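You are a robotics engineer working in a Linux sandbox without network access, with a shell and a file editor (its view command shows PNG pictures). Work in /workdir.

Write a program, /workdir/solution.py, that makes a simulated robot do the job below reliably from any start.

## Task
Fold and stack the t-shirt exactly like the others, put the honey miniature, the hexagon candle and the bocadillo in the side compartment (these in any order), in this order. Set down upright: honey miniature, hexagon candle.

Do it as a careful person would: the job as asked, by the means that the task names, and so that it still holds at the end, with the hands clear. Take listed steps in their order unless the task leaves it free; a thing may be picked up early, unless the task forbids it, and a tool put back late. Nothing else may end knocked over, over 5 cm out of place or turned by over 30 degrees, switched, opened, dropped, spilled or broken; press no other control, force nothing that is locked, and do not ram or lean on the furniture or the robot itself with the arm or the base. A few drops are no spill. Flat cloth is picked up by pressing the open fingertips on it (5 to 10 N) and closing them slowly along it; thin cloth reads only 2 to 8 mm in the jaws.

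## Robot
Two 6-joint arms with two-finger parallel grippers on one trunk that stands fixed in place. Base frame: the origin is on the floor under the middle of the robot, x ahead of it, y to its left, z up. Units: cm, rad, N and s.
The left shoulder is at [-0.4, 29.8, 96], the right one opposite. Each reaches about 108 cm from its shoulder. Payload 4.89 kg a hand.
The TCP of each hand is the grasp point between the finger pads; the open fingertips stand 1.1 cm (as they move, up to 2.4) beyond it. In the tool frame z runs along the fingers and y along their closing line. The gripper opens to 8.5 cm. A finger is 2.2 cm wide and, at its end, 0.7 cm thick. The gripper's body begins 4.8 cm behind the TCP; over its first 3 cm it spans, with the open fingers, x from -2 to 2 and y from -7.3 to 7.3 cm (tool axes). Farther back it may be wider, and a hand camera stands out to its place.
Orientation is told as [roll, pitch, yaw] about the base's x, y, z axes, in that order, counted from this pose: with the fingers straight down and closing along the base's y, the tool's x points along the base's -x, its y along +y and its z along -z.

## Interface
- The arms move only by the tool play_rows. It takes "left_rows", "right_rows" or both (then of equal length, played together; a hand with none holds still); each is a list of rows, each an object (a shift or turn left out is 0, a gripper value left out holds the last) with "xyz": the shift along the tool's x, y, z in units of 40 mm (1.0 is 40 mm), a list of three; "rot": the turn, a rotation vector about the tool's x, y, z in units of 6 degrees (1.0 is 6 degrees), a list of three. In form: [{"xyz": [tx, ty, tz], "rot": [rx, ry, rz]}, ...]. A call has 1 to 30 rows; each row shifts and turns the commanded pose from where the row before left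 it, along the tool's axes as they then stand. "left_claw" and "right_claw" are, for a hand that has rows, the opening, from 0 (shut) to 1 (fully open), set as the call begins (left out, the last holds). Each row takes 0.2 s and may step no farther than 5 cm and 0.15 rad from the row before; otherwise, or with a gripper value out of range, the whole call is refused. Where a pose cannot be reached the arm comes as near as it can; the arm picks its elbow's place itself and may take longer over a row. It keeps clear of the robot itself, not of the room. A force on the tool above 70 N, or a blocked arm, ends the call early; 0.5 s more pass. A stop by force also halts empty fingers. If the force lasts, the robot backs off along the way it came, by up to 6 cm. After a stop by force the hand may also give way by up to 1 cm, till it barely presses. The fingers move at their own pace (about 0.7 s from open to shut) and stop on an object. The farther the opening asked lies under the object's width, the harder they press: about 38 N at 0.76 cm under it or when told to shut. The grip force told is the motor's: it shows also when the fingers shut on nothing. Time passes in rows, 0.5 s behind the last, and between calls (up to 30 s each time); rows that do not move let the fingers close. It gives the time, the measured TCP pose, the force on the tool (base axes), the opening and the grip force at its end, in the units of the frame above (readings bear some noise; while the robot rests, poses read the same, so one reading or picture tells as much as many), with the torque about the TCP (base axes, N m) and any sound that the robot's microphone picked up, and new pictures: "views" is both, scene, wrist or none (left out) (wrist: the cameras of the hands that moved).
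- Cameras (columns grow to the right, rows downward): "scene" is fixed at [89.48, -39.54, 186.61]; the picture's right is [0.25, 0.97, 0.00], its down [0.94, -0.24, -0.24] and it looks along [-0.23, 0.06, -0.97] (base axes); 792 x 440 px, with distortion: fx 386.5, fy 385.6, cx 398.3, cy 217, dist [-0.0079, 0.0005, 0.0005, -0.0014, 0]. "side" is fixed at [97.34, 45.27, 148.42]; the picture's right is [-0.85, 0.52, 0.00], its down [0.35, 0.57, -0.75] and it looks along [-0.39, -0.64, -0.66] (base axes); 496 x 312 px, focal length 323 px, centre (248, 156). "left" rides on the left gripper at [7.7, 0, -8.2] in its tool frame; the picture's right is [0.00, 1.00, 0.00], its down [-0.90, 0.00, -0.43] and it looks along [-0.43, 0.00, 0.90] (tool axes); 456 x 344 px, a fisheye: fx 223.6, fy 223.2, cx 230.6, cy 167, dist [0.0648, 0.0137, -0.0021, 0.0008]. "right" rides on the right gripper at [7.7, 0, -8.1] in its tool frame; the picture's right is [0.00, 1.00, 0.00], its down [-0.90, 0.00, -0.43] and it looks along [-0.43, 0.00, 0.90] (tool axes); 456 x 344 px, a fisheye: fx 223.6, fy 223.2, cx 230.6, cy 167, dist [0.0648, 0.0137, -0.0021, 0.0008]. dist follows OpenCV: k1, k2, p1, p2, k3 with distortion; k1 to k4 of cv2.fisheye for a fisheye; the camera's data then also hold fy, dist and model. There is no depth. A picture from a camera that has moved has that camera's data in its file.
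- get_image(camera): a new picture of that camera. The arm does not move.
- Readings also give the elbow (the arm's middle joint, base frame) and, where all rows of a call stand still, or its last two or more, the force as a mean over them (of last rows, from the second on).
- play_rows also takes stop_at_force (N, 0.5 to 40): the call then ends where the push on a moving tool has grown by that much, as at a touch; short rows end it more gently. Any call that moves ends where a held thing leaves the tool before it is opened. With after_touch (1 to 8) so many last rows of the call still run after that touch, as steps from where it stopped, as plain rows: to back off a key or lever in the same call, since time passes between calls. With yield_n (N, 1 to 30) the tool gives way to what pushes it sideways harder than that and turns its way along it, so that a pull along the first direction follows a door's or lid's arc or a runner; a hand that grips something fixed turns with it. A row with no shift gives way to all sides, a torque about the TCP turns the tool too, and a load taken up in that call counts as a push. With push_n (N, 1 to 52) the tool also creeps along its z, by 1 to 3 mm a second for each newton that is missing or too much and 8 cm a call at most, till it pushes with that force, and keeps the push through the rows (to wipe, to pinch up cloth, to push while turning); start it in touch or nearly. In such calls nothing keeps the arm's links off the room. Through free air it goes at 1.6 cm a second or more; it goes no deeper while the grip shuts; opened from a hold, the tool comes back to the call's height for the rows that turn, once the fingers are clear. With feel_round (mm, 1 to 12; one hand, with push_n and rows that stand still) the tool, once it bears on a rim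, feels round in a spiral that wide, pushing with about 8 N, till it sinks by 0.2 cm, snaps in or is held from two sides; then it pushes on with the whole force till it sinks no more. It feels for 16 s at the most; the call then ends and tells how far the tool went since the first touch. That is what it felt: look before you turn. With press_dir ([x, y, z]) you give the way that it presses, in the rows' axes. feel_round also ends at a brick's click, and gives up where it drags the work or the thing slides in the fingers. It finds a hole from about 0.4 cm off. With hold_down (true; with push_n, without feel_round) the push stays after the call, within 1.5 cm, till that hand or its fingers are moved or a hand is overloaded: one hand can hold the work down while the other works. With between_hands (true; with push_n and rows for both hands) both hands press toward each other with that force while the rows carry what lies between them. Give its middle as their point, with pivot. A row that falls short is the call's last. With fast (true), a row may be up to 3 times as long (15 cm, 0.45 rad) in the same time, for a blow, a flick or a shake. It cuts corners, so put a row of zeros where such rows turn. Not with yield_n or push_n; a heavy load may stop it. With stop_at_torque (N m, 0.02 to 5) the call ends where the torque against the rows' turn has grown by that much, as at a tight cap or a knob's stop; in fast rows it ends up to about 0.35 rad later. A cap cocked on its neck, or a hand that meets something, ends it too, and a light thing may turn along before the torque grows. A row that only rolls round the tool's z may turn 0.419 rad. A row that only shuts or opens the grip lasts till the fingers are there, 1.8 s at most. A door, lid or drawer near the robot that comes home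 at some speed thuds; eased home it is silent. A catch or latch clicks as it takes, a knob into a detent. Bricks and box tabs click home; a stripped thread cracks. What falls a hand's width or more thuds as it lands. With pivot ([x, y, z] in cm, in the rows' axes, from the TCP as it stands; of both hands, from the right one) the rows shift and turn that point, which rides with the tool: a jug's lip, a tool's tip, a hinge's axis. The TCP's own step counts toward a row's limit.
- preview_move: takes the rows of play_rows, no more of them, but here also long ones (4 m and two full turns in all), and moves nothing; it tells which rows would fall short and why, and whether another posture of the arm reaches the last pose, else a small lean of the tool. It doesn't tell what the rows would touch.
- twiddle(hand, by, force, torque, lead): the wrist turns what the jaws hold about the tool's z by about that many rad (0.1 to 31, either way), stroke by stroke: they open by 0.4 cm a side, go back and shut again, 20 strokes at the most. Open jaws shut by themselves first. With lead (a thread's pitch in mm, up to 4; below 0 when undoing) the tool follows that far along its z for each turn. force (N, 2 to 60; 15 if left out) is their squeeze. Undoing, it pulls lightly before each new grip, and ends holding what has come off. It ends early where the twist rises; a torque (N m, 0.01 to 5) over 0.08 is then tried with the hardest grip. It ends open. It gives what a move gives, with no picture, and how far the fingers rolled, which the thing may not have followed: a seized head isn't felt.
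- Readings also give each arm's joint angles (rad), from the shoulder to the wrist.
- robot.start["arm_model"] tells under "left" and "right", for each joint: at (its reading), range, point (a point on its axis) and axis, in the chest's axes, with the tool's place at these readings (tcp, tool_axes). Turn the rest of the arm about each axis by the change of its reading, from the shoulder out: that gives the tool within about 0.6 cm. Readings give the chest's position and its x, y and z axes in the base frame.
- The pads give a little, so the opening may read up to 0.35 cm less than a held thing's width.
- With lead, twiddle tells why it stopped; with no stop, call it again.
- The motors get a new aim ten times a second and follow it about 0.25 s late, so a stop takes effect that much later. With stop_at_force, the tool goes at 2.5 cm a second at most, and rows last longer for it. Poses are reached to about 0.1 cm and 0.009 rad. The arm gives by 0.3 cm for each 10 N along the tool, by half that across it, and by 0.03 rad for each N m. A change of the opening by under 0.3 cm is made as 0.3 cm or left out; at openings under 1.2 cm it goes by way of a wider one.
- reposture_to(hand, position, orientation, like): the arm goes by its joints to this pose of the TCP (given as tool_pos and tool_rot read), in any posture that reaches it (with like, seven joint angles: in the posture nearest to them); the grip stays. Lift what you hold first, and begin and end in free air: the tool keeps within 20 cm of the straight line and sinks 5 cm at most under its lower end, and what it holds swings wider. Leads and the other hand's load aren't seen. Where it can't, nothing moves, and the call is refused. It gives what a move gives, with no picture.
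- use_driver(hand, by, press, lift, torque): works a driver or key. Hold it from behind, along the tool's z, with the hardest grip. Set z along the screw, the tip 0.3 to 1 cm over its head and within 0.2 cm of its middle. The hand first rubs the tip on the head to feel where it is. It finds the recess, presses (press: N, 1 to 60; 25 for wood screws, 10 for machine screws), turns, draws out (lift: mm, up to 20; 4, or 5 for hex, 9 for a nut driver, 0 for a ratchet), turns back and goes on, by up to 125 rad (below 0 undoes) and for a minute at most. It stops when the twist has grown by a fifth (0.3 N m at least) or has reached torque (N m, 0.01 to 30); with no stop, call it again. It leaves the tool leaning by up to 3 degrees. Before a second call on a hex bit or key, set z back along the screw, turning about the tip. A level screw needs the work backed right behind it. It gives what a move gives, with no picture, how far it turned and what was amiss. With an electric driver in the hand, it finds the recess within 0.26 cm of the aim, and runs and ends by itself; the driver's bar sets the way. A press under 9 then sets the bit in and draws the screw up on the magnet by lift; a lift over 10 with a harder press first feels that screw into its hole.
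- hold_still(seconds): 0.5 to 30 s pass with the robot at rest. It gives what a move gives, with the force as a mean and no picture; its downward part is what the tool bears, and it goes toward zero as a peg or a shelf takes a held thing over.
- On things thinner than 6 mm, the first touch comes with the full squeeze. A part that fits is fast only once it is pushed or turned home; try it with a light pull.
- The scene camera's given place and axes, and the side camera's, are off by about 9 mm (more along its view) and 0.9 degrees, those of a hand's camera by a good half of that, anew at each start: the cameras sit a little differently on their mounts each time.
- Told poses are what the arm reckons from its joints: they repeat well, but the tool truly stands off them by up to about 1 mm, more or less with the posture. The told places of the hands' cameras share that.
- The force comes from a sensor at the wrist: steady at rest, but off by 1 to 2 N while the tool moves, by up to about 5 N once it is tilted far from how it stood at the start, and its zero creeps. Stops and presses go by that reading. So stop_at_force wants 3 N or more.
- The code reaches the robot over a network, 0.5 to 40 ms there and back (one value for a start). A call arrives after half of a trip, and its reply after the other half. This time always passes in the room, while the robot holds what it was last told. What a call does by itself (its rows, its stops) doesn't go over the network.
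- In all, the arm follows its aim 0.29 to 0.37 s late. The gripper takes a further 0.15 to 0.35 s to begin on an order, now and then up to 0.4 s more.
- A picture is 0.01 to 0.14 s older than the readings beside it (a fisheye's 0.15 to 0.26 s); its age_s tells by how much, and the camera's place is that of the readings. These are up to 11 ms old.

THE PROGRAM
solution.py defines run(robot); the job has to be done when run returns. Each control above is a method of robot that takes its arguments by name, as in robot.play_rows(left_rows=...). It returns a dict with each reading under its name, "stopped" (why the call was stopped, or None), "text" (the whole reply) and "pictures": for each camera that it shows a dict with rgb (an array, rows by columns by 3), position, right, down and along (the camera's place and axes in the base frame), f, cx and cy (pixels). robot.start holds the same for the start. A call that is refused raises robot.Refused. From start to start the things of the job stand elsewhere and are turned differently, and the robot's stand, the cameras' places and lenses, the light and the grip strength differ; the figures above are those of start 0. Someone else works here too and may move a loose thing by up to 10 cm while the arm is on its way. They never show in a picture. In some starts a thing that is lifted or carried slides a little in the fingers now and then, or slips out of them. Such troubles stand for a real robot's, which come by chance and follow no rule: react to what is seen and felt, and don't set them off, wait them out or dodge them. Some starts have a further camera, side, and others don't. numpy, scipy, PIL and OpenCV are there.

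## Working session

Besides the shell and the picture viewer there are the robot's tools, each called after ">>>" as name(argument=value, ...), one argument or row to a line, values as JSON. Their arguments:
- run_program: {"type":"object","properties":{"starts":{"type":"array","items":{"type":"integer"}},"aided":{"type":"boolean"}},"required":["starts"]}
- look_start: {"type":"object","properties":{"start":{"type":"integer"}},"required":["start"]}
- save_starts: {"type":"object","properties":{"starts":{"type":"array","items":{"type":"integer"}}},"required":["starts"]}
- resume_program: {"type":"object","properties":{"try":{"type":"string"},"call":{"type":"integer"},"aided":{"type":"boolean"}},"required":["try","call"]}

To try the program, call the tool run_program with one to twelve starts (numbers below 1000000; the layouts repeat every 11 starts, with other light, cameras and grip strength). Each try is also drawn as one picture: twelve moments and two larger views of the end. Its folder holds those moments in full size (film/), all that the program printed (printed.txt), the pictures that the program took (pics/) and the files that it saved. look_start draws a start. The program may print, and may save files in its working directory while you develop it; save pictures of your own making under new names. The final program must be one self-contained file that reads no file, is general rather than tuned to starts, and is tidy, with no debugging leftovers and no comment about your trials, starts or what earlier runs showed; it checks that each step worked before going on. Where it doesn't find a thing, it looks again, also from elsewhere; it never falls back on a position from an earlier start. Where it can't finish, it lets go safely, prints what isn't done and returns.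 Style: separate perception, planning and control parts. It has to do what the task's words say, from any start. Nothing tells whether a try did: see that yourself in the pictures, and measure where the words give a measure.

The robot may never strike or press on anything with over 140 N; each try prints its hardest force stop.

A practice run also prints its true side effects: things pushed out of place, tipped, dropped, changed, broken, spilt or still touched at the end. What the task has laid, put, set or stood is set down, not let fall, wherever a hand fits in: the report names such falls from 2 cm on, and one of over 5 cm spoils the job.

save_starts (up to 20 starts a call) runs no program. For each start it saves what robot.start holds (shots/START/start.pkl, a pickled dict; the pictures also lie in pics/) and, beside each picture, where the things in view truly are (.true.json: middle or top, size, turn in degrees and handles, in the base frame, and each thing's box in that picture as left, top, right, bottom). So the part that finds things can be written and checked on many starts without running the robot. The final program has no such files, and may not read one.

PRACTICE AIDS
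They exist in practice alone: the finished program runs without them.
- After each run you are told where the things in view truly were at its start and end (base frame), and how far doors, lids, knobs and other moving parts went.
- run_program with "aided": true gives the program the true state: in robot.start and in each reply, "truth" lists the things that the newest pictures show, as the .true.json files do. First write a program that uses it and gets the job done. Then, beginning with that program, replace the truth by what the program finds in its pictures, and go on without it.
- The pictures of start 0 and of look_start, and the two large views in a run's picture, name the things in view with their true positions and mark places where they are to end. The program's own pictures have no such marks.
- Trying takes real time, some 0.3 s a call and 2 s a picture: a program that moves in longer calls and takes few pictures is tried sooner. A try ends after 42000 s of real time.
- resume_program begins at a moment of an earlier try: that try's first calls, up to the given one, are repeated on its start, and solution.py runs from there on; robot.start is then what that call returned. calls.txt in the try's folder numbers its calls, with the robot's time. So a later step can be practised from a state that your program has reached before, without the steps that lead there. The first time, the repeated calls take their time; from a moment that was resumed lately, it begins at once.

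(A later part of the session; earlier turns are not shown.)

View /workdir/v/a.png

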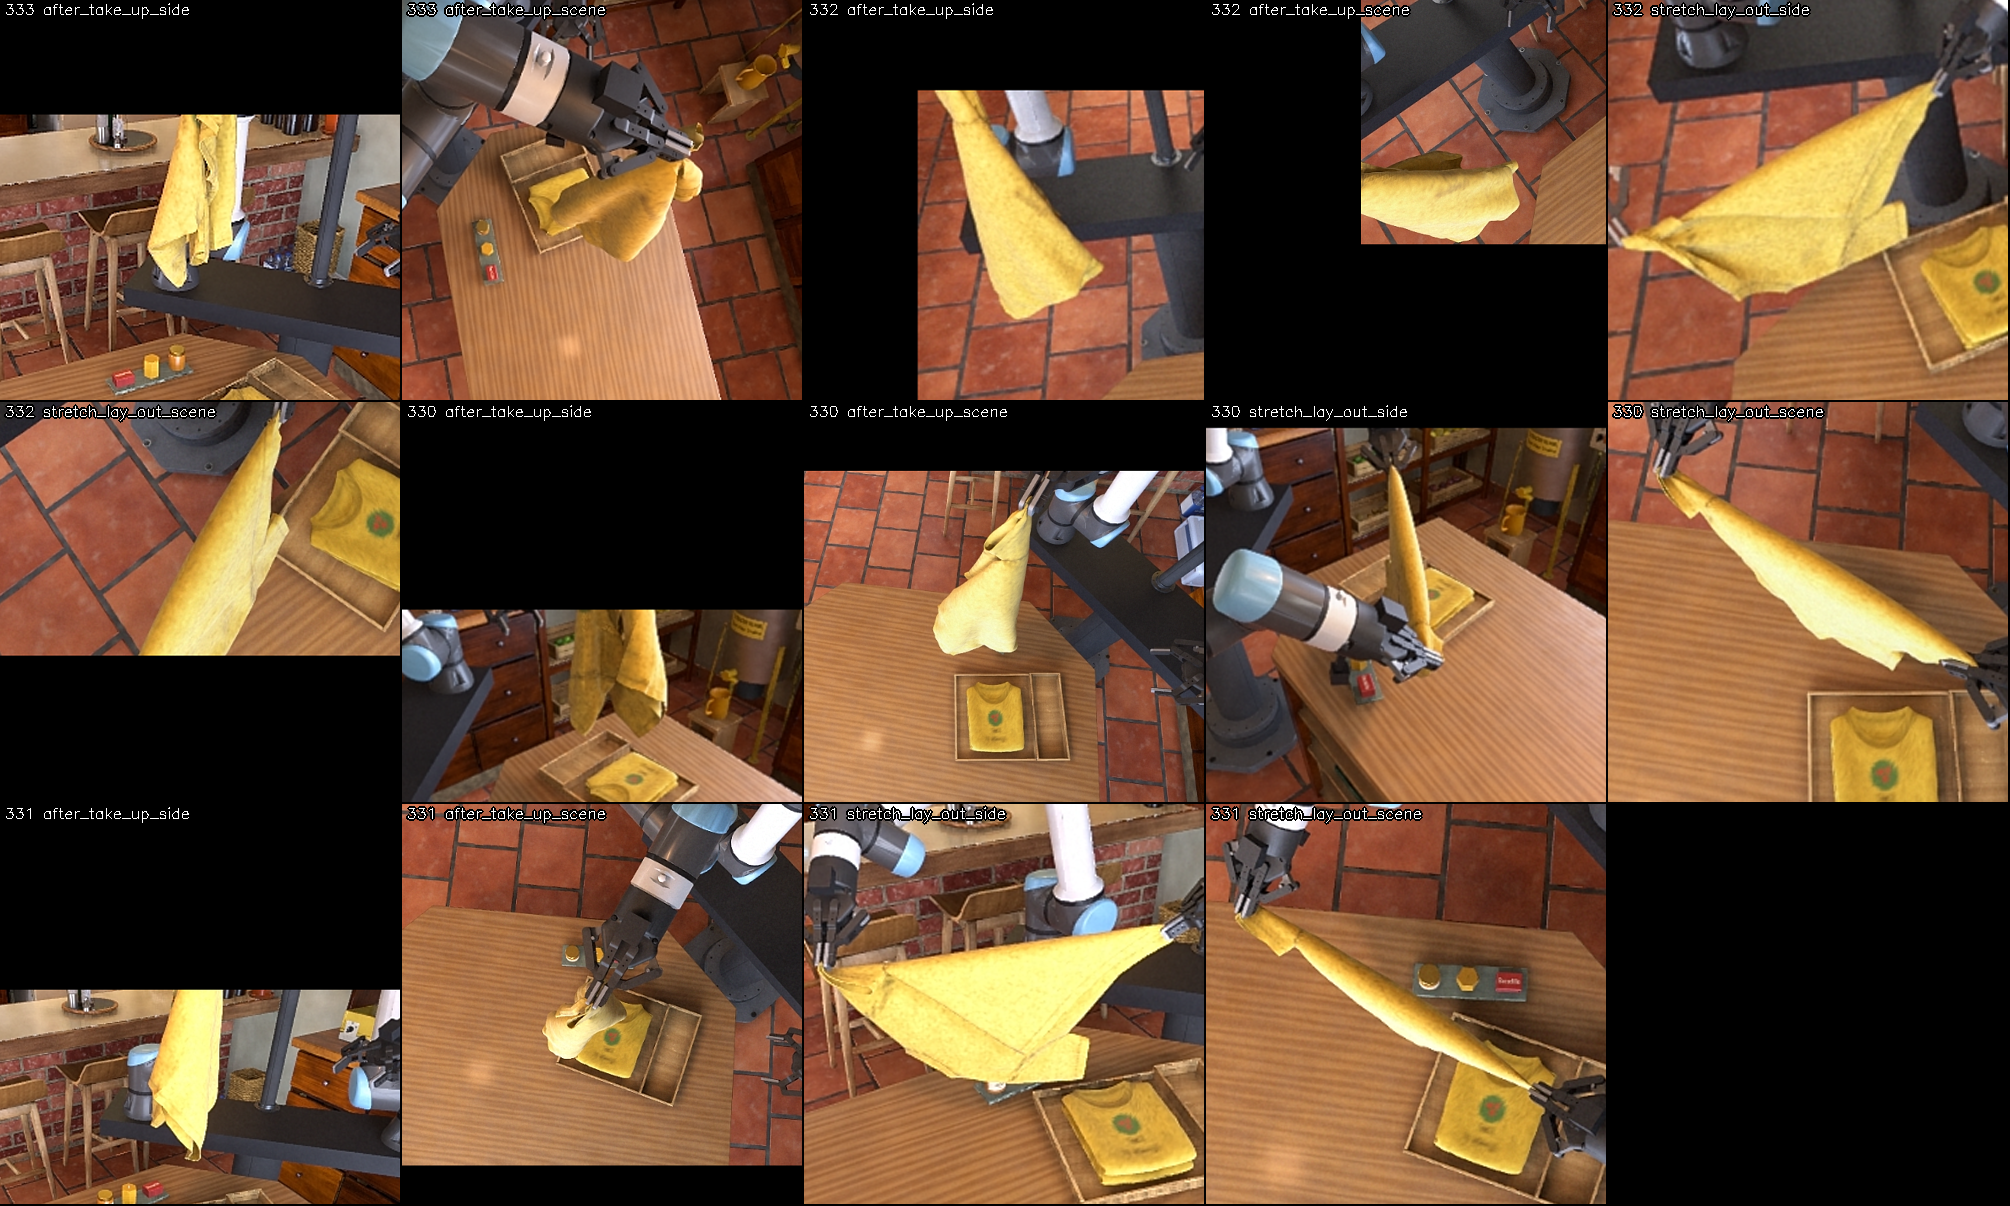

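```bash
cd /workdir/dev; wc -l src/*.py; cat src/10_head.py src/20_geometry.py src/30_camera.py src/40_layout.py
```

```text
   82 src/10_head.py
  122 src/20_geometry.py
  103 src/30_camera.py
  149 src/40_layout.py
   89 src/50_shirt_eyes.py
   48 src/55_gift_eyes.py
  262 src/60_planning.py
  136 src/70_control.py
  169 src/80_scene.py
  275 src/85_shirt.py
  115 src/90_gifts.py
 1550 total
"""Fold a t-shirt onto its pile in a gift hamper, then put three gifts into the hamper's side compartment.

The shirt is hung from a sleeve, stretched along its diagonal and dragged out flat, which lays the
shoulders bare. Held by the shoulders it is laid double on the pile, then lifted along one side line
and laid down again so that both sides fold under. The gifts follow one by one.

Parts: geometry, perception, planning, control, and the job itself. Units: cm, rad, N.
A pose is [x, y, z, yaw, lean_x, lean_y] of the shut fingertips; the lean is the way they point.
"""
from collections import namedtuple

import cv2
import numpy as np
from scipy import ndimage
from scipy.optimize import least_squares
from scipy.spatial.transform import Rotation

HANDS = ("left", "right")
OTHER = {"left": "right", "right": "left"}
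SIDE = {"left": 1, "right": -1}
ARM_BASE = {"left": np.array([6.0, 42.0, 96.0]), "right": np.array([6.0, -42.0, 96.0])}
FINGERS_DOWN = np.diag([-1.0, 1.0, -1.0])
TIP = 2.45                                  # shut fingertips beyond the TCP
OPEN = 8.5
CAMERA_MOUNT = np.array([7.7, 0.0, -8.15])  # in the tool frame
UP = np.array([0.0, 0.0, 1.0, 0.0, 0.0, 0.0])

TABLE_Z = 74.5
RIM_Z = TABLE_Z + 3.6
HAMPER_FLOOR_Z = TABLE_Z + 0.6
BOARD_Z = TABLE_Z + 0.8
HAMPER_SIZE = (36.0, 28.0)
DIVIDER_X = 7.9                             # from the hamper's middle toward the side compartment
COMPARTMENT_X = 12.7
PILE_HALF = (9.45, 11.3)
LOGO_DEPTH = 0.5                            # a folded shirt's top sags this far below its edges
LOGO_AT = np.array([-0.2, -0.85])           # the chest print, from the middle of a folded shirt
NECK_Y = 44.0                               # shirt frame: the hem lies at y = 0
CHEST_Y = 32.0
GOOD_COLLAR = 0.55                          # mean misfit of a shoulder line that lies flat
SHOULDER_X = 14.5
DIAGONAL = {"right": np.array([-22.6, 34.1]), "left": np.array([15.4, 3.1])}    # a sleeve's tip and the far hem corner
HANG_SKEW = 0.588                           # how far askew the shirt hangs from its diagonal
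LAY_RUN = 29.0                              # how far the hands travel as they lay it out
FIRM_CLOTH = 0.13                           # jaw openings: a firm pinch of cloth, and more than cloth can be
THICKEST_CLOTH = 0.88


def regular_polygon(radius, corners):
    angles = np.arange(corners) * 2 * np.pi / corners
    return radius * np.c_[np.cos(angles), np.sin(angles)]


# A gift's outline is that of its top; the jaws close along its y, where it is `width` wide.
# Its sign tells yellow (+1) from red (-1); its favour makes up for corners that blur in a picture.
GiftKind = namedtuple("GiftKind", "name sign outline symmetry width height favour")
GIFT_KINDS = (
    GiftKind("honey miniature", 1, regular_polygon(1.95, 36), 0.0, 4.2, 5.7, 0.0),
    GiftKind("hexagon candle", 1, regular_polygon(2.08, 6), np.pi / 3, 3.6, 5.0, 0.08),
    GiftKind("bocadillo", -1, np.array([(-2.5, -1.7), (2.5, -1.7), (2.5, 1.7), (-2.5, 1.7)]), np.pi, 3.4, 2.6, 0.0),
)
Gift = namedtuple("Gift", "kind place angle score")
Spot = namedtuple("Spot", "sign place")
Footprint = namedtuple("Footprint", "middle outline")
Grip = namedtuple("Grip", "place inward on_sleeve")     # where to take up the loose shirt

# Longest shift and turn in a row, and over how many rows corners are rounded off.
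Pace = namedtuple("Pace", "step turn smooth")
BRISK = Pace(11, 0.35, 2)
PLAIN = Pace(4.8, 0.14, 1)
SWAYLESS = Pace(7, 0.25, 5.5)
LOWERING = Pace(3.3, 0.14, 1.7)
LAYING = Pace(2.6, 0.2, 1.5)
CARRYING = Pace(4, 0.3, 2)
SLIDING = Pace(1.6, 0.04, 4)
FEELING = Pace(0.3, 0.14, 1)


class Setback(Exception):
    """A step did not work out; the job may take another run at it."""


# ======================================================================================
# Geometry
# ======================================================================================

def unit(v):
    v = np.asarray(v, float)
    return v / max(np.linalg.norm(v), 1e-9)


def heading(angle):
    return np.array([np.cos(angle), np.sin(angle)])


def azimuth(v):
    return float(np.arctan2(v[1], v[0]))


def wrap(angle, period=2 * np.pi):
    return (angle + period / 2) % period - period / 2


def distance(a, b):
    """Distance in plan."""
    return float(np.hypot(a[0] - b[0], a[1] - b[1]))


def shift(xy, z=0.0):
    """A pure shift, to be added to a pose."""
    return np.array([xy[0], xy[1], z, 0.0, 0.0, 0.0])


def rectangle(half_x, half_y):
    return np.array([(-half_x, -half_y), (half_x, -half_y), (half_x, half_y), (-half_x, half_y)])


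def along_outline(polygon, spacing):
    """Points along a closed polygon, and the outward normal at each (for a counter-clockwise one)."""
    points, normals = [], []
    for a, b in zip(polygon, np.roll(polygon, -1, 0)):
        count = max(1, int(round(np.linalg.norm(b - a) / spacing)))
        points += [a + (b - a) * (i + 0.5) / count for i in range(count)]
        normals += [unit([b[1] - a[1], a[0] - b[0]])] * count
    return np.array(points), np.array(normals)


def outside(polygon, points):
    """Signed distance of points from a convex polygon, positive outside."""
    points = np.asarray(points, float)
    edges = np.roll(polygon, -1, 0) - polygon
    lengths = np.linalg.norm(edges, axis=1)
    tangents = edges / lengths[:, None]
    normals = np.c_[tangents[:, 1], -tangents[:, 0]]
    normals *= np.sign(((polygon - polygon.mean(0)) * normals).sum(1))[:, None]
    across = points @ normals.T - (polygon * normals).sum(1)
    along = points @ tangents.T - (polygon * tangents).sum(1)
    gap = np.hypot(across, along - np.clip(along, 0, lengths)).min(-1)
    return np.where(across.max(-1) > 0, gap, -gap)


def convex_hull(points, tolerance=0.0):
    hull = cv2.convexHull(np.asarray(points, np.float32))
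    return cv2.approxPolyDP(hull, max(tolerance, 1e-3), True)[:, 0].astype(float)


class Frame:
    """A place and heading in plan. For a shirt lying face up, y runs from hem to collar."""

    def __init__(self, origin, angle):
        self.origin = np.array(origin[:2], float)
        self.angle = float(angle)
        self.x, self.y = heading(angle - np.pi / 2), heading(angle)

    def __call__(self, points):
        return self.origin + np.asarray(points, float) @ np.array([self.x, self.y])

    def local(self, points):
        return (np.asarray(points, float)[..., :2] - self.origin) @ np.array([self.x, self.y]).T

    def moved(self, x=0.0, y=0.0, turn=0.0):
        return Frame(self((x, y)), self.angle + turn)


BASE_FRAME = Frame((0, 0), np.pi / 2)


def pose(xy, z, yaw, lean=0.0, toward=None):
    return np.r_[xy[0], xy[1], z, yaw, lean * heading(yaw if toward is None else toward)]


def tool_axes(p):
    lean, yaw = (cv2.Rodrigues(np.array(v, float))[0] for v in ([p[5], -p[4], 0], [0, 0, p[3]]))
    return lean @ yaw @ FINGERS_DOWN


def tcp_of(p):
    axes = tool_axes(p)
    return p[:3] - axes[:, 2] * TIP, axes


def pose_of(position, roll_pitch_yaw, near_yaw):
    axes = Rotation.from_euler("xyz", roll_pitch_yaw).as_matrix() @ FINGERS_DOWN
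    z = axes[:, 2]
    lean = unit(z[:2]) * np.arccos(np.clip(-z[2], -1, 1))
    upright = Rotation.from_rotvec([-lean[1], lean[0], 0]).as_matrix() @ axes @ FINGERS_DOWN
    return np.r_[position + z * TIP, near_yaw + wrap(azimuth(upright[:, 0]) - near_yaw), lean]


def hamper_outline(hamper):
    return hamper(rectangle(*np.array(HAMPER_SIZE) / 2))


def finger_retreat(width):
    """How far the fingertips draw back as they open to this width."""
    return 1.35 * (width / OPEN) ** 2.4


def top_edge(x):
    """Height of a flat shirt's upper outline (collar, shoulder, sleeve) over its hem."""
    return np.interp(np.abs(x), [0, 2.5, 5.1, 7, 10, 15, 20, 24.5],
                     [43.2, 43.25, NECK_Y, 42.6, 41.3, 39.1, 35.4, 31.5])


# ======================================================================================
# Perception
# ======================================================================================

class Camera:
    """One picture with its camera model. `error` is the mount's turn and shift in the camera's own axes."""

    def __init__(self, picture, error=None):
        self.picture = picture
        self.rgb = picture["rgb"]
        self.axes = np.array([picture["right"], picture["down"], picture["along"]], float)
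        self.position = np.array(picture["position"], float)
        if error is not None:
            self.position = self.position + error[3:] @ self.axes
            self.axes = Rotation.from_rotvec(error[:3]).as_matrix() @ self.axes
        self.focal = np.array([picture["f"], picture.get("fy", picture["f"])], float)
        self.centre = np.array([picture["cx"], picture["cy"]], float)
        self.fisheye = picture.get("model") == "fisheye"
        self.dist = np.array(picture.get("dist", [0] * 5), float)

    def _bend(self, angle):
        return angle * np.polyval(np.r_[self.dist[3::-1], 1], angle * angle)

    def project(self, points):
        q = (np.asarray(points, float) - self.position) @ self.axes.T
        if self.fisheye:
            radius = np.hypot(q[..., 0], q[..., 1]) + 1e-9
            flat = q[..., :2] * (self._bend(np.minimum(np.arctan2(radius, q[..., 2]), 1.6)) / radius)[..., None]
        else:
            x, y = np.moveaxis(q[..., :2] / np.maximum(q[..., 2:], 1e-3), -1, 0)
            k1, k2, p1, p2, k3 = self.dist
            r2 = np.minimum(x * x + y * y, 4)
            gain = 1 + r2 * (k1 + r2 * (k2 + r2 * k3))
            flat = np.stack([x * gain + 2 * p1 * x * y + p2 * (r2 + 2 * x * x),
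                             y * gain + p1 * (r2 + 2 * y * y) + 2 * p2 * x * y], -1)
        return flat * self.focal + self.centre

    def rays(self, pixels):
        """Unit view directions through pixels of a hand's (fisheye) camera."""
        flat = (np.asarray(pixels, float) - self.centre) / self.focal
        radius = np.linalg.norm(flat, axis=-1, keepdims=True) + 1e-9
        angles = np.linspace(0, 1.6, 400)
        angle = np.interp(radius, self._bend(angles), angles)
        return np.concatenate([flat / radius * np.sin(angle), np.cos(angle)], -1) @ self.axes

    def behind_fingers(self, points):
        """Which points the open gripper hides from the camera that rides on it."""
        right, down, along = np.moveaxis((points - self.position) @ self.axes.T, -1, 0)
        to_fingers = (CAMERA_MOUNT[0] - 1.1) / np.maximum(0.9 * down + 0.43 * along, 1e-6)
        y, z = np.abs(right * to_fingers), CAMERA_MOUNT[2] + (0.9 * along - 0.43 * down) * to_fingers
        return self.fisheye & ((z < 1.4) & (y > np.clip(3.8 + 0.3 * z, 2.7, 4)) & (y < 6.3 - z) | (z < -6))

    def colours(self):
        """Log colour: differences between its channels hardly change with light and shade."""
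        return np.log(cv2.GaussianBlur(self.rgb.astype(np.float32), (0, 0), 0.7) + 12)


class PlanView:
    """A picture redrawn as a map of the level plane at height z, over a box in a frame."""

    def __init__(self, camera, frame, box, z, cell):
        self.frame, self.cell, self.corner = frame, cell, np.array([box[0], box[2]], float)
        self.grid = np.stack(np.meshgrid(np.arange(box[0], box[1], cell), np.arange(box[2], box[3], cell),
                                         indexing="ij"), -1)
        points = np.dstack([frame(self.grid), np.full(self.grid.shape[:2], z)])
        pixels = camera.project(points).astype(np.float32)
        rows, columns = camera.rgb.shape[:2]
        self.seen = ((pixels >= 1) & (pixels <= (columns - 2, rows - 2))).all(-1) & ~camera.behind_fingers(points)
        colours = cv2.remap(camera.colours(), pixels[..., 0], pixels[..., 1], cv2.INTER_LINEAR,
                            borderMode=cv2.BORDER_REPLICATE)
        red, green, blue = np.moveaxis(colours, -1, 0)
        self.yellowness = np.where(self.seen, 2 * green - red - blue, 0)
        self.warmth = np.where(self.seen, red - blue, 0)
        self.greenness = np.where(self.seen, green - red, -0.3)
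        self.brightness = (red + green) / 2

    def sample(self, field, points):
        index = np.moveaxis((np.asarray(points) - self.corner) / self.cell, -1, 0)
        return ndimage.map_coordinates(field, index, order=1, mode="nearest")

    def blur(self, field, sigma):
        return cv2.GaussianBlur(field.astype(np.float32), (0, 0), sigma / self.cell)

    def disc(self, radius):
        size = 2 * int(round(radius / self.cell)) + 1
        return cv2.getStructuringElement(cv2.MORPH_ELLIPSE, (size, size))

    def opened(self, mask, radius):
        return cv2.morphologyEx(mask.astype(np.uint8), cv2.MORPH_OPEN, self.disc(radius)) > 0

    def closed(self, mask, radius):
        return cv2.morphologyEx(mask.astype(np.uint8), cv2.MORPH_CLOSE, self.disc(radius)) > 0

    def blobs(self, mask, least_area):
        """Connected parts of a mask, the largest first."""
        labels, count = ndimage.label(mask)
        areas = np.bincount(labels.ravel(), minlength=count + 1)[1:] * self.cell ** 2
        return [labels == i + 1 for i in np.argsort(-areas) if areas[i] >= least_area]

    def signed_distance(self, mask):
        return (ndimage.distance_transform_edt(~mask) - ndimage.distance_transform_edt(mask)) * self.cell


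ROOM_BOX = (15, 155, -125, 115)
CLOTH_YELLOW = 0.4                          # yellowness: cloth about 0.7, wood 0.1, floor tiles -0.3
GLARE = np.log(235 + 12)                    # a brightness at which colours wash out


def best_placement(cost, start, spans, steps, rounds=3):
    """Grid search of cost(rows of [x, y, turn]) round a start, finer with each round."""
    best, spans, steps = np.array(start, float), np.array(spans, float), np.array(steps, float)
    for _ in range(rounds):
        ranges = [np.arange(-round(span / step), round(span / step) + 1) * step for span, step in zip(spans, steps)]
        trials = best + np.stack(np.meshgrid(*ranges), -1).reshape(-1, 3)
        costs = cost(trials)
        best = trials[costs.argmin()]
        spans, steps = steps * (spans > 0), steps / 3
    return best, float(costs.min())


def placed(points, placements):
    """Template points under each of the placements [x, y, turn]."""
    cos, sin = np.cos(placements[:, 2:]), np.sin(placements[:, 2:])
    return np.stack([placements[:, :1] + cos * points[:, 0] - sin * points[:, 1],
                     placements[:, 1:2] + sin * points[:, 0] + cos * points[:, 1]], -1)


def cloth_mask(view):
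    """Where the view shows shirt cloth; the threshold settles midway between cloth and surroundings."""
    values, level = view.yellowness[view.seen], CLOTH_YELLOW
    for _ in range(4):
        if min((values > level).sum(), (values <= level).sum()) < 20:
            break
        level = np.clip((np.median(values[values > level]) + np.percentile(values[values <= level], 70)) / 2, 0.3, 0.5)
    return ndimage.binary_fill_holes(view.yellowness > level)


def find_logo(view, cloth):
    """Middle of the round green print on the chest (in the view's frame), or None."""
    inner = ndimage.distance_transform_edt(cloth) * view.cell > 2.0
    if not inner.any():
        return None

    def drop(field):
        return view.blur(field * cloth, 3) / np.maximum(view.blur(cloth, 3), 1e-3) - field

    darker = drop(view.brightness)
    ring = np.clip(np.minimum(darker, drop(view.warmth)), 0, 0.25) * cloth
    response = np.where(inner, view.blur(ring, 1.6), 0)
    if response.max() < 0.045:
        return None
    disc = np.clip(np.minimum(darker, drop(view.warmth + view.greenness)) - 0.03, 0, 0.1)
    centre = view.grid.reshape(-1, 2)[response.argmax()]
    for _ in range(4):
        weight = disc * (np.linalg.norm(view.grid - centre, axis=-1) < 3.1)
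        if weight.any():
            centre = np.average(view.grid.reshape(-1, 2), 0, weight.ravel())
    return centre


def spot_pile(cameras):
    """Rough place of the pile: the most rectangular patch of cloth that has a logo in its middle."""
    found = []
    for camera in cameras:
        view = PlanView(camera, BASE_FRAME, ROOM_BOX, TABLE_Z + 4, 0.4)
        for blob in view.blobs(view.opened(ndimage.binary_fill_holes(view.yellowness > CLOTH_YELLOW), 1), 280):
            centre, sides, _ = cv2.minAreaRect(view.grid[blob].astype(np.float32))
            misfit = np.abs(np.sort(sides) - 2 * np.array(PILE_HALF)).sum()
            gaps = 1 - blob.sum() * view.cell ** 2 / np.prod(sides)
            logo = find_logo(view, blob) if misfit < 9 and gaps < 0.25 else None
            if logo is not None and distance(logo, centre) < 4.5:
                found.append((misfit + 30 * gaps, tuple(logo)))
    return np.array(min(found)[1]) if found else None


def logo_point(camera, near, z):
    """Where a picture shows the logo of the cloth near a place, taken to lie at height z; or None."""
    view = PlanView(camera, Frame(near, np.pi / 2), (-12, 12, -12, 12), z, 0.15)
    centre = find_logo(view, ndimage.binary_fill_holes(view.yellowness > CLOTH_YELLOW))
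    return None if centre is None else np.r_[view.frame(centre), z]


def calibrate(pictures, near, spread):
    """Mount error of a hand's camera, and the place of the pile's logo (known within `spread`), from pictures of it."""
    sightings = []
    for picture in pictures:
        camera = Camera(picture)
        point = logo_point(camera, near, near[2])
        if point is not None:
            sightings.append((picture, camera.project(point)))
    if len(sightings) < 4:
        return None

    def residuals(x):
        misses = [(Camera(picture, x[:6]).project(x[6:]) - pixel) / 0.4 for picture, pixel in sightings]
        return np.concatenate(misses + [x[:3] / 0.007, x[3:6] / 0.4, (x[6:] - near) / spread])

    fit = least_squares(residuals, np.r_[np.zeros(6), near], loss="soft_l1", f_scale=2, x_scale=[0.01] * 3 + [1] * 6)
    return fit.x[:6], fit.x[6:]


def folded_outline():
    right = [(7.6, -10.7), (8.5, -9.6), (9.25, 8.6), (5.1, 11.0), (2.5, 10.2)]
    return np.array(right + [(-x, y) for x, y in right[::-1]])


def fit_pile(camera, logo):
    """Frame of the pile's top shirt, whose logo is known in space; and the misfit of its outline."""
    view = PlanView(camera, Frame(logo, np.pi / 2), (-20, 20, -20, 20), logo[2] - 0.4, 0.2)
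    gap = view.signed_distance(view.opened(cloth_mask(view), 0.6))
    outline = along_outline(folded_outline(), 0.8)[0] - LOGO_AT

    def cost(placements):
        return np.minimum(np.abs(view.sample(gap, placed(outline, placements))), 1.5).mean(1)

    turn = best_placement(cost, (0, 0, 0), (0, 0, np.pi), (1, 1, 0.03), 1)[0]
    best, misfit = best_placement(cost, turn, (0.4, 0.4, 0.06), (0.2, 0.2, 0.02))
    return Frame(logo, np.pi / 2 + best[2]).moved(*-LOGO_AT), misfit


def fit_hamper(camera, guesses, reach=3.0, turn=0.12):
    """Frame of the hamper (x toward the side compartment) by its light rim and divider; and their contrast."""
    half_x, half_y = np.array(HAMPER_SIZE) / 2 - 0.4
    across = np.arange(-half_y + 1, half_y, 0.7)
    rim = np.vstack([along_outline(rectangle(half_x, half_y), 0.7)[0], np.c_[np.full_like(across, DIVIDER_X), across]])
    fits = []
    for guess in guesses:
        extent = 24 + reach
        view = PlanView(camera, guess, (-extent, extent, -extent, extent), RIM_Z, 0.15)
        ridge = np.clip(view.blur(view.brightness, 0.25) - view.blur(view.brightness, 0.8), -0.08, 0.08) * view.seen
        best, cost = best_placement(lambda p: -view.sample(ridge, placed(rim, p)).mean(1),
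                                    (0, 0, 0), (reach, reach, turn), (0.45, 0.45, 0.03))
        fits.append((guess.moved(*best), -cost))
    return max(fits, key=lambda fit: fit[1])


def find_table(cameras, inside):
    """Outline of the table top: wood in some picture, and in none a gap through which the floor shows."""
    wood = floor = False
    for camera in cameras:
        view = PlanView(camera, BASE_FRAME, ROOM_BOX, TABLE_Z, 0.7)
        steep = np.linalg.norm(view.grid - camera.position[:2], axis=-1) < 1.7 * (camera.position[2] - TABLE_Z)
        telling = steep & (view.warmth > 0.4)
        wood = wood | telling & (view.yellowness > -0.04)
        floor = floor | view.opened(telling & (view.yellowness < -0.15), 0.7)
    top = ndimage.binary_fill_holes(wood & ~view.closed(floor, 2))
    for blob in view.blobs(view.opened(top, 5), 1500):
        if view.sample(blob.astype(float), np.array([inside[:2]]))[0] > 0.5:
            return convex_hull(view.grid[blob], 1.0)
    return None
```

```bash
cd /workdir/dev; cat src/50_shirt_eyes.py src/55_gift_eyes.py
```

```text
def spot_loose_cloth(cameras, table, pile):
    """Rough place of the shirt wherever it lies on the table beside the pile, or None."""
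    votes = 0
    for camera in cameras:
        view = PlanView(camera, BASE_FRAME, ROOM_BOX, TABLE_Z + 3, 1.0)
        offset = np.linalg.norm(view.grid - camera.position[:2], axis=-1)
        steepness = np.cos(np.arctan2(offset, camera.position[2] - TABLE_Z))
        votes = votes + view.opened(view.yellowness > CLOTH_YELLOW, 3) * steepness ** 3
    free = (outside(table, view.grid) < 8) & (outside(pile(rectangle(*PILE_HALF)), view.grid) > 5)
    votes = view.blur(votes * free, 5)
    return view.grid.reshape(-1, 2)[votes.argmax()] if votes.max() > 0.15 else None


def cloth_footprint(cameras, near, pile):
    """Outline of the loose cloth near a place, as far as all pictures agree that it covers the table; or None."""
    cloth, seen = True, False
    for camera in cameras:
        view = PlanView(camera, Frame(near, np.pi / 2), (-42, 42, -42, 42), TABLE_Z + 0.4, 0.25)
        hidden = ~view.seen | (view.warmth < 0.25)
        cloth = cloth & (cloth_mask(view) | hidden | (view.brightness > GLARE))
        seen = seen | ~hidden
    places = view.frame(view.grid)
    blobs = view.blobs(view.opened(cloth & seen & (outside(pile(rectangle(*PILE_HALF)), places) > 2), 0.6), 60)
    if not blobs:
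        return None
    blob = min(blobs, key=lambda b: np.linalg.norm(view.grid[b], axis=1).min())
    return Footprint(places[blob].mean(0), places[blob & ~ndimage.binary_erosion(blob)])


def hanging_cloth(cameras, grip):
    """Points of the shirt that hangs from a grip: what looks like cloth from every side."""
    cell = 0.4
    across, down = np.arange(-16, 16, cell), np.arange(-60, -20, cell)
    points = grip[:3] + np.stack(np.meshgrid(across, across, down, indexing="ij"), -1)
    solid = np.ones(points.shape[:3], bool)
    for camera in cameras:
        red, green, blue = np.moveaxis(camera.colours(), -1, 0)
        glaring = camera.rgb[..., :2].min(-1) > 225
        cloth = ndimage.binary_closing(ndimage.binary_opening(
            (2 * green - red - blue > 0.25) & (green - red < 0.03) | glaring, np.ones((3, 3))), np.ones((3, 3)))
        pixels = camera.project(points[solid])
        solid[solid] = ndimage.map_coordinates(cloth.astype(np.uint8), pixels.T[::-1], order=0) > 0
    labels, count = ndimage.label(solid, np.ones((3, 3, 3)))
    if count == 0:
        return None
    cloth = points[labels == np.bincount(labels[solid]).argmax()]
    return cloth if len(cloth) * cell ** 3 > 8 else None


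def lowest_point(cloth):
    bottom = cloth[cloth[:, 2] < cloth[:, 2].min() + 0.9]
    lowest = bottom[bottom[:, 2] < bottom[:, 2].min() + 0.1]
    seed = lowest[np.linalg.norm(lowest - np.median(lowest, 0), axis=1).argmin()]
    return np.r_[bottom[np.linalg.norm(bottom - seed, axis=1) < 2.5, :2].mean(0), seed[2]]


def fit_collar(camera, expected, pile):
    """Frame of a shirt laid out near the expected one, by its shoulder line; its misfit; and whether it lies face up."""
    view = PlanView(camera, expected.moved(y=42), (-48, 48, -45, 30), TABLE_Z + 0.3, 0.2)
    cloth = view.opened(cloth_mask(view), 0.4)
    gap = view.signed_distance(cloth)
    xs = np.r_[np.arange(-17, 17.1, 1.0), np.arange(-7, 7.1, 1.0)]
    edge = np.c_[xs, top_edge(xs) - 42]
    body = np.array([(x, y) for x in (-12, -6, 0, 6, 12) for y in (-5, -11)] + [(0, -17)])

    def cost(placements):
        return (np.minimum(np.abs(view.sample(gap, placed(edge, placements))), 1.5).mean(1)
                + np.clip(view.sample(gap, placed(body, placements)) + 1, 0, 3).mean(1))

    best, misfit = best_placement(cost, (0, 0, 0), (12, 12, 0.64), (0.8, 0.8, 0.08))
    if misfit > GOOD_COLLAR:
        best, misfit = best_placement(cost, (0, -12, 0), (34, 26, np.pi), (1.5, 1.5, 0.15), 4)
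    shirt = view.frame.moved(*best).moved(y=-42)
    chest = np.linalg.norm(view.frame(view.grid) - shirt((0, CHEST_Y)), axis=-1) < 8
    logo = find_logo(view, cloth & chest & (outside(pile(rectangle(*PILE_HALF)), view.frame(view.grid)) > 0))
    return shirt, misfit, logo is not None and distance(view.frame(logo), shirt((0, CHEST_Y))) < 4


def judge_fold(camera, pile, top):
    """How far the cloth sticks out past the pile's edges, and how far its logo lies from the one beneath."""
    view = PlanView(camera, pile, (-24, 24, -24, 24), top + 1.5, 0.2)
    cloth = view.opened(cloth_mask(view), 0.4)
    blobs = view.blobs(cloth, 200)
    logo = logo_point(camera, pile(LOGO_AT), top + 2.5)
    if not blobs or logo is None:
        return np.inf, np.inf
    return float((np.abs(view.grid[blobs[0]]) - PILE_HALF).max()), distance(logo, pile(LOGO_AT))


def gift_sightings(camera, sign):
    """Places of small yellow (sign +1) or red (-1) patches that stand out against wood or slate."""
    z = TABLE_Z + 4 + sign
    extent = 0.85 * (camera.position[2] - z)
    view = PlanView(camera, Frame(camera.position, np.pi / 2), (-extent, extent, -extent, extent), z, 0.25)
    mask = view.yellowness > 0.33 if sign > 0 else view.closed(view.yellowness < -0.15, 0.5)
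    return [view.frame(view.grid[blob].mean(0))
            for blob in view.blobs(view.opened(ndimage.binary_fill_holes(mask), 0.9), 5)
            if blob.sum() * view.cell ** 2 < 45
            and np.median(view.yellowness[np.abs(view.signed_distance(blob) - 1.1) < 0.4]) > -0.12]


def spot_gifts(cameras, table, pile):
    """Rough places of the gifts. Each must show in two pictures, since the lamp's glare hides some and feigns others."""
    spots = []
    for sign in (1, -1):
        groups = []
        for place in (place for camera in cameras for place in gift_sightings(camera, sign)):
            if outside(table, place) < -1 and outside(pile(rectangle(*PILE_HALF)), place) > 2.5:
                group = next((group for group in groups if distance(np.mean(group, 0), place) < 2.8), None)
                if group is None:
                    groups.append([place])
                else:
                    group.append(place)
        spots += [Spot(sign, np.mean(group, 0)) for group in sorted(groups, key=len, reverse=True) if len(group) > 1]
    return spots


def fit_gift(camera, sign, near, floor):
    """The gift standing near a place, by the outline of its top in a picture from straight above; or None."""
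    fits = []
    for kind in GIFT_KINDS:
        if kind.sign != sign:
            continue
        view = PlanView(camera, Frame(near, np.pi / 2), (-8, 8, -8, 8), floor + kind.height, 0.1)
        colour = np.clip(sign * (view.yellowness - 0.12), 0, 0.4)
        points, normals = along_outline(kind.outline, 0.3)

        def cost(placements):
            inner, outer = (view.sample(colour, placed(points + normals * d, placements)) for d in (-0.22, 0.22))
            return -(inner - outer).mean(1) / 0.4

        best, score = best_placement(cost, (0, 0, 0), (3, 3, kind.symmetry / 2), (0.25, 0.25, 0.13))
        fits.append(Gift(kind, view.frame(best[:2]), best[2], kind.favour - score))
    best = max(fits, key=lambda gift: gift.score)
    return best if best.score > 0.3 else None
```

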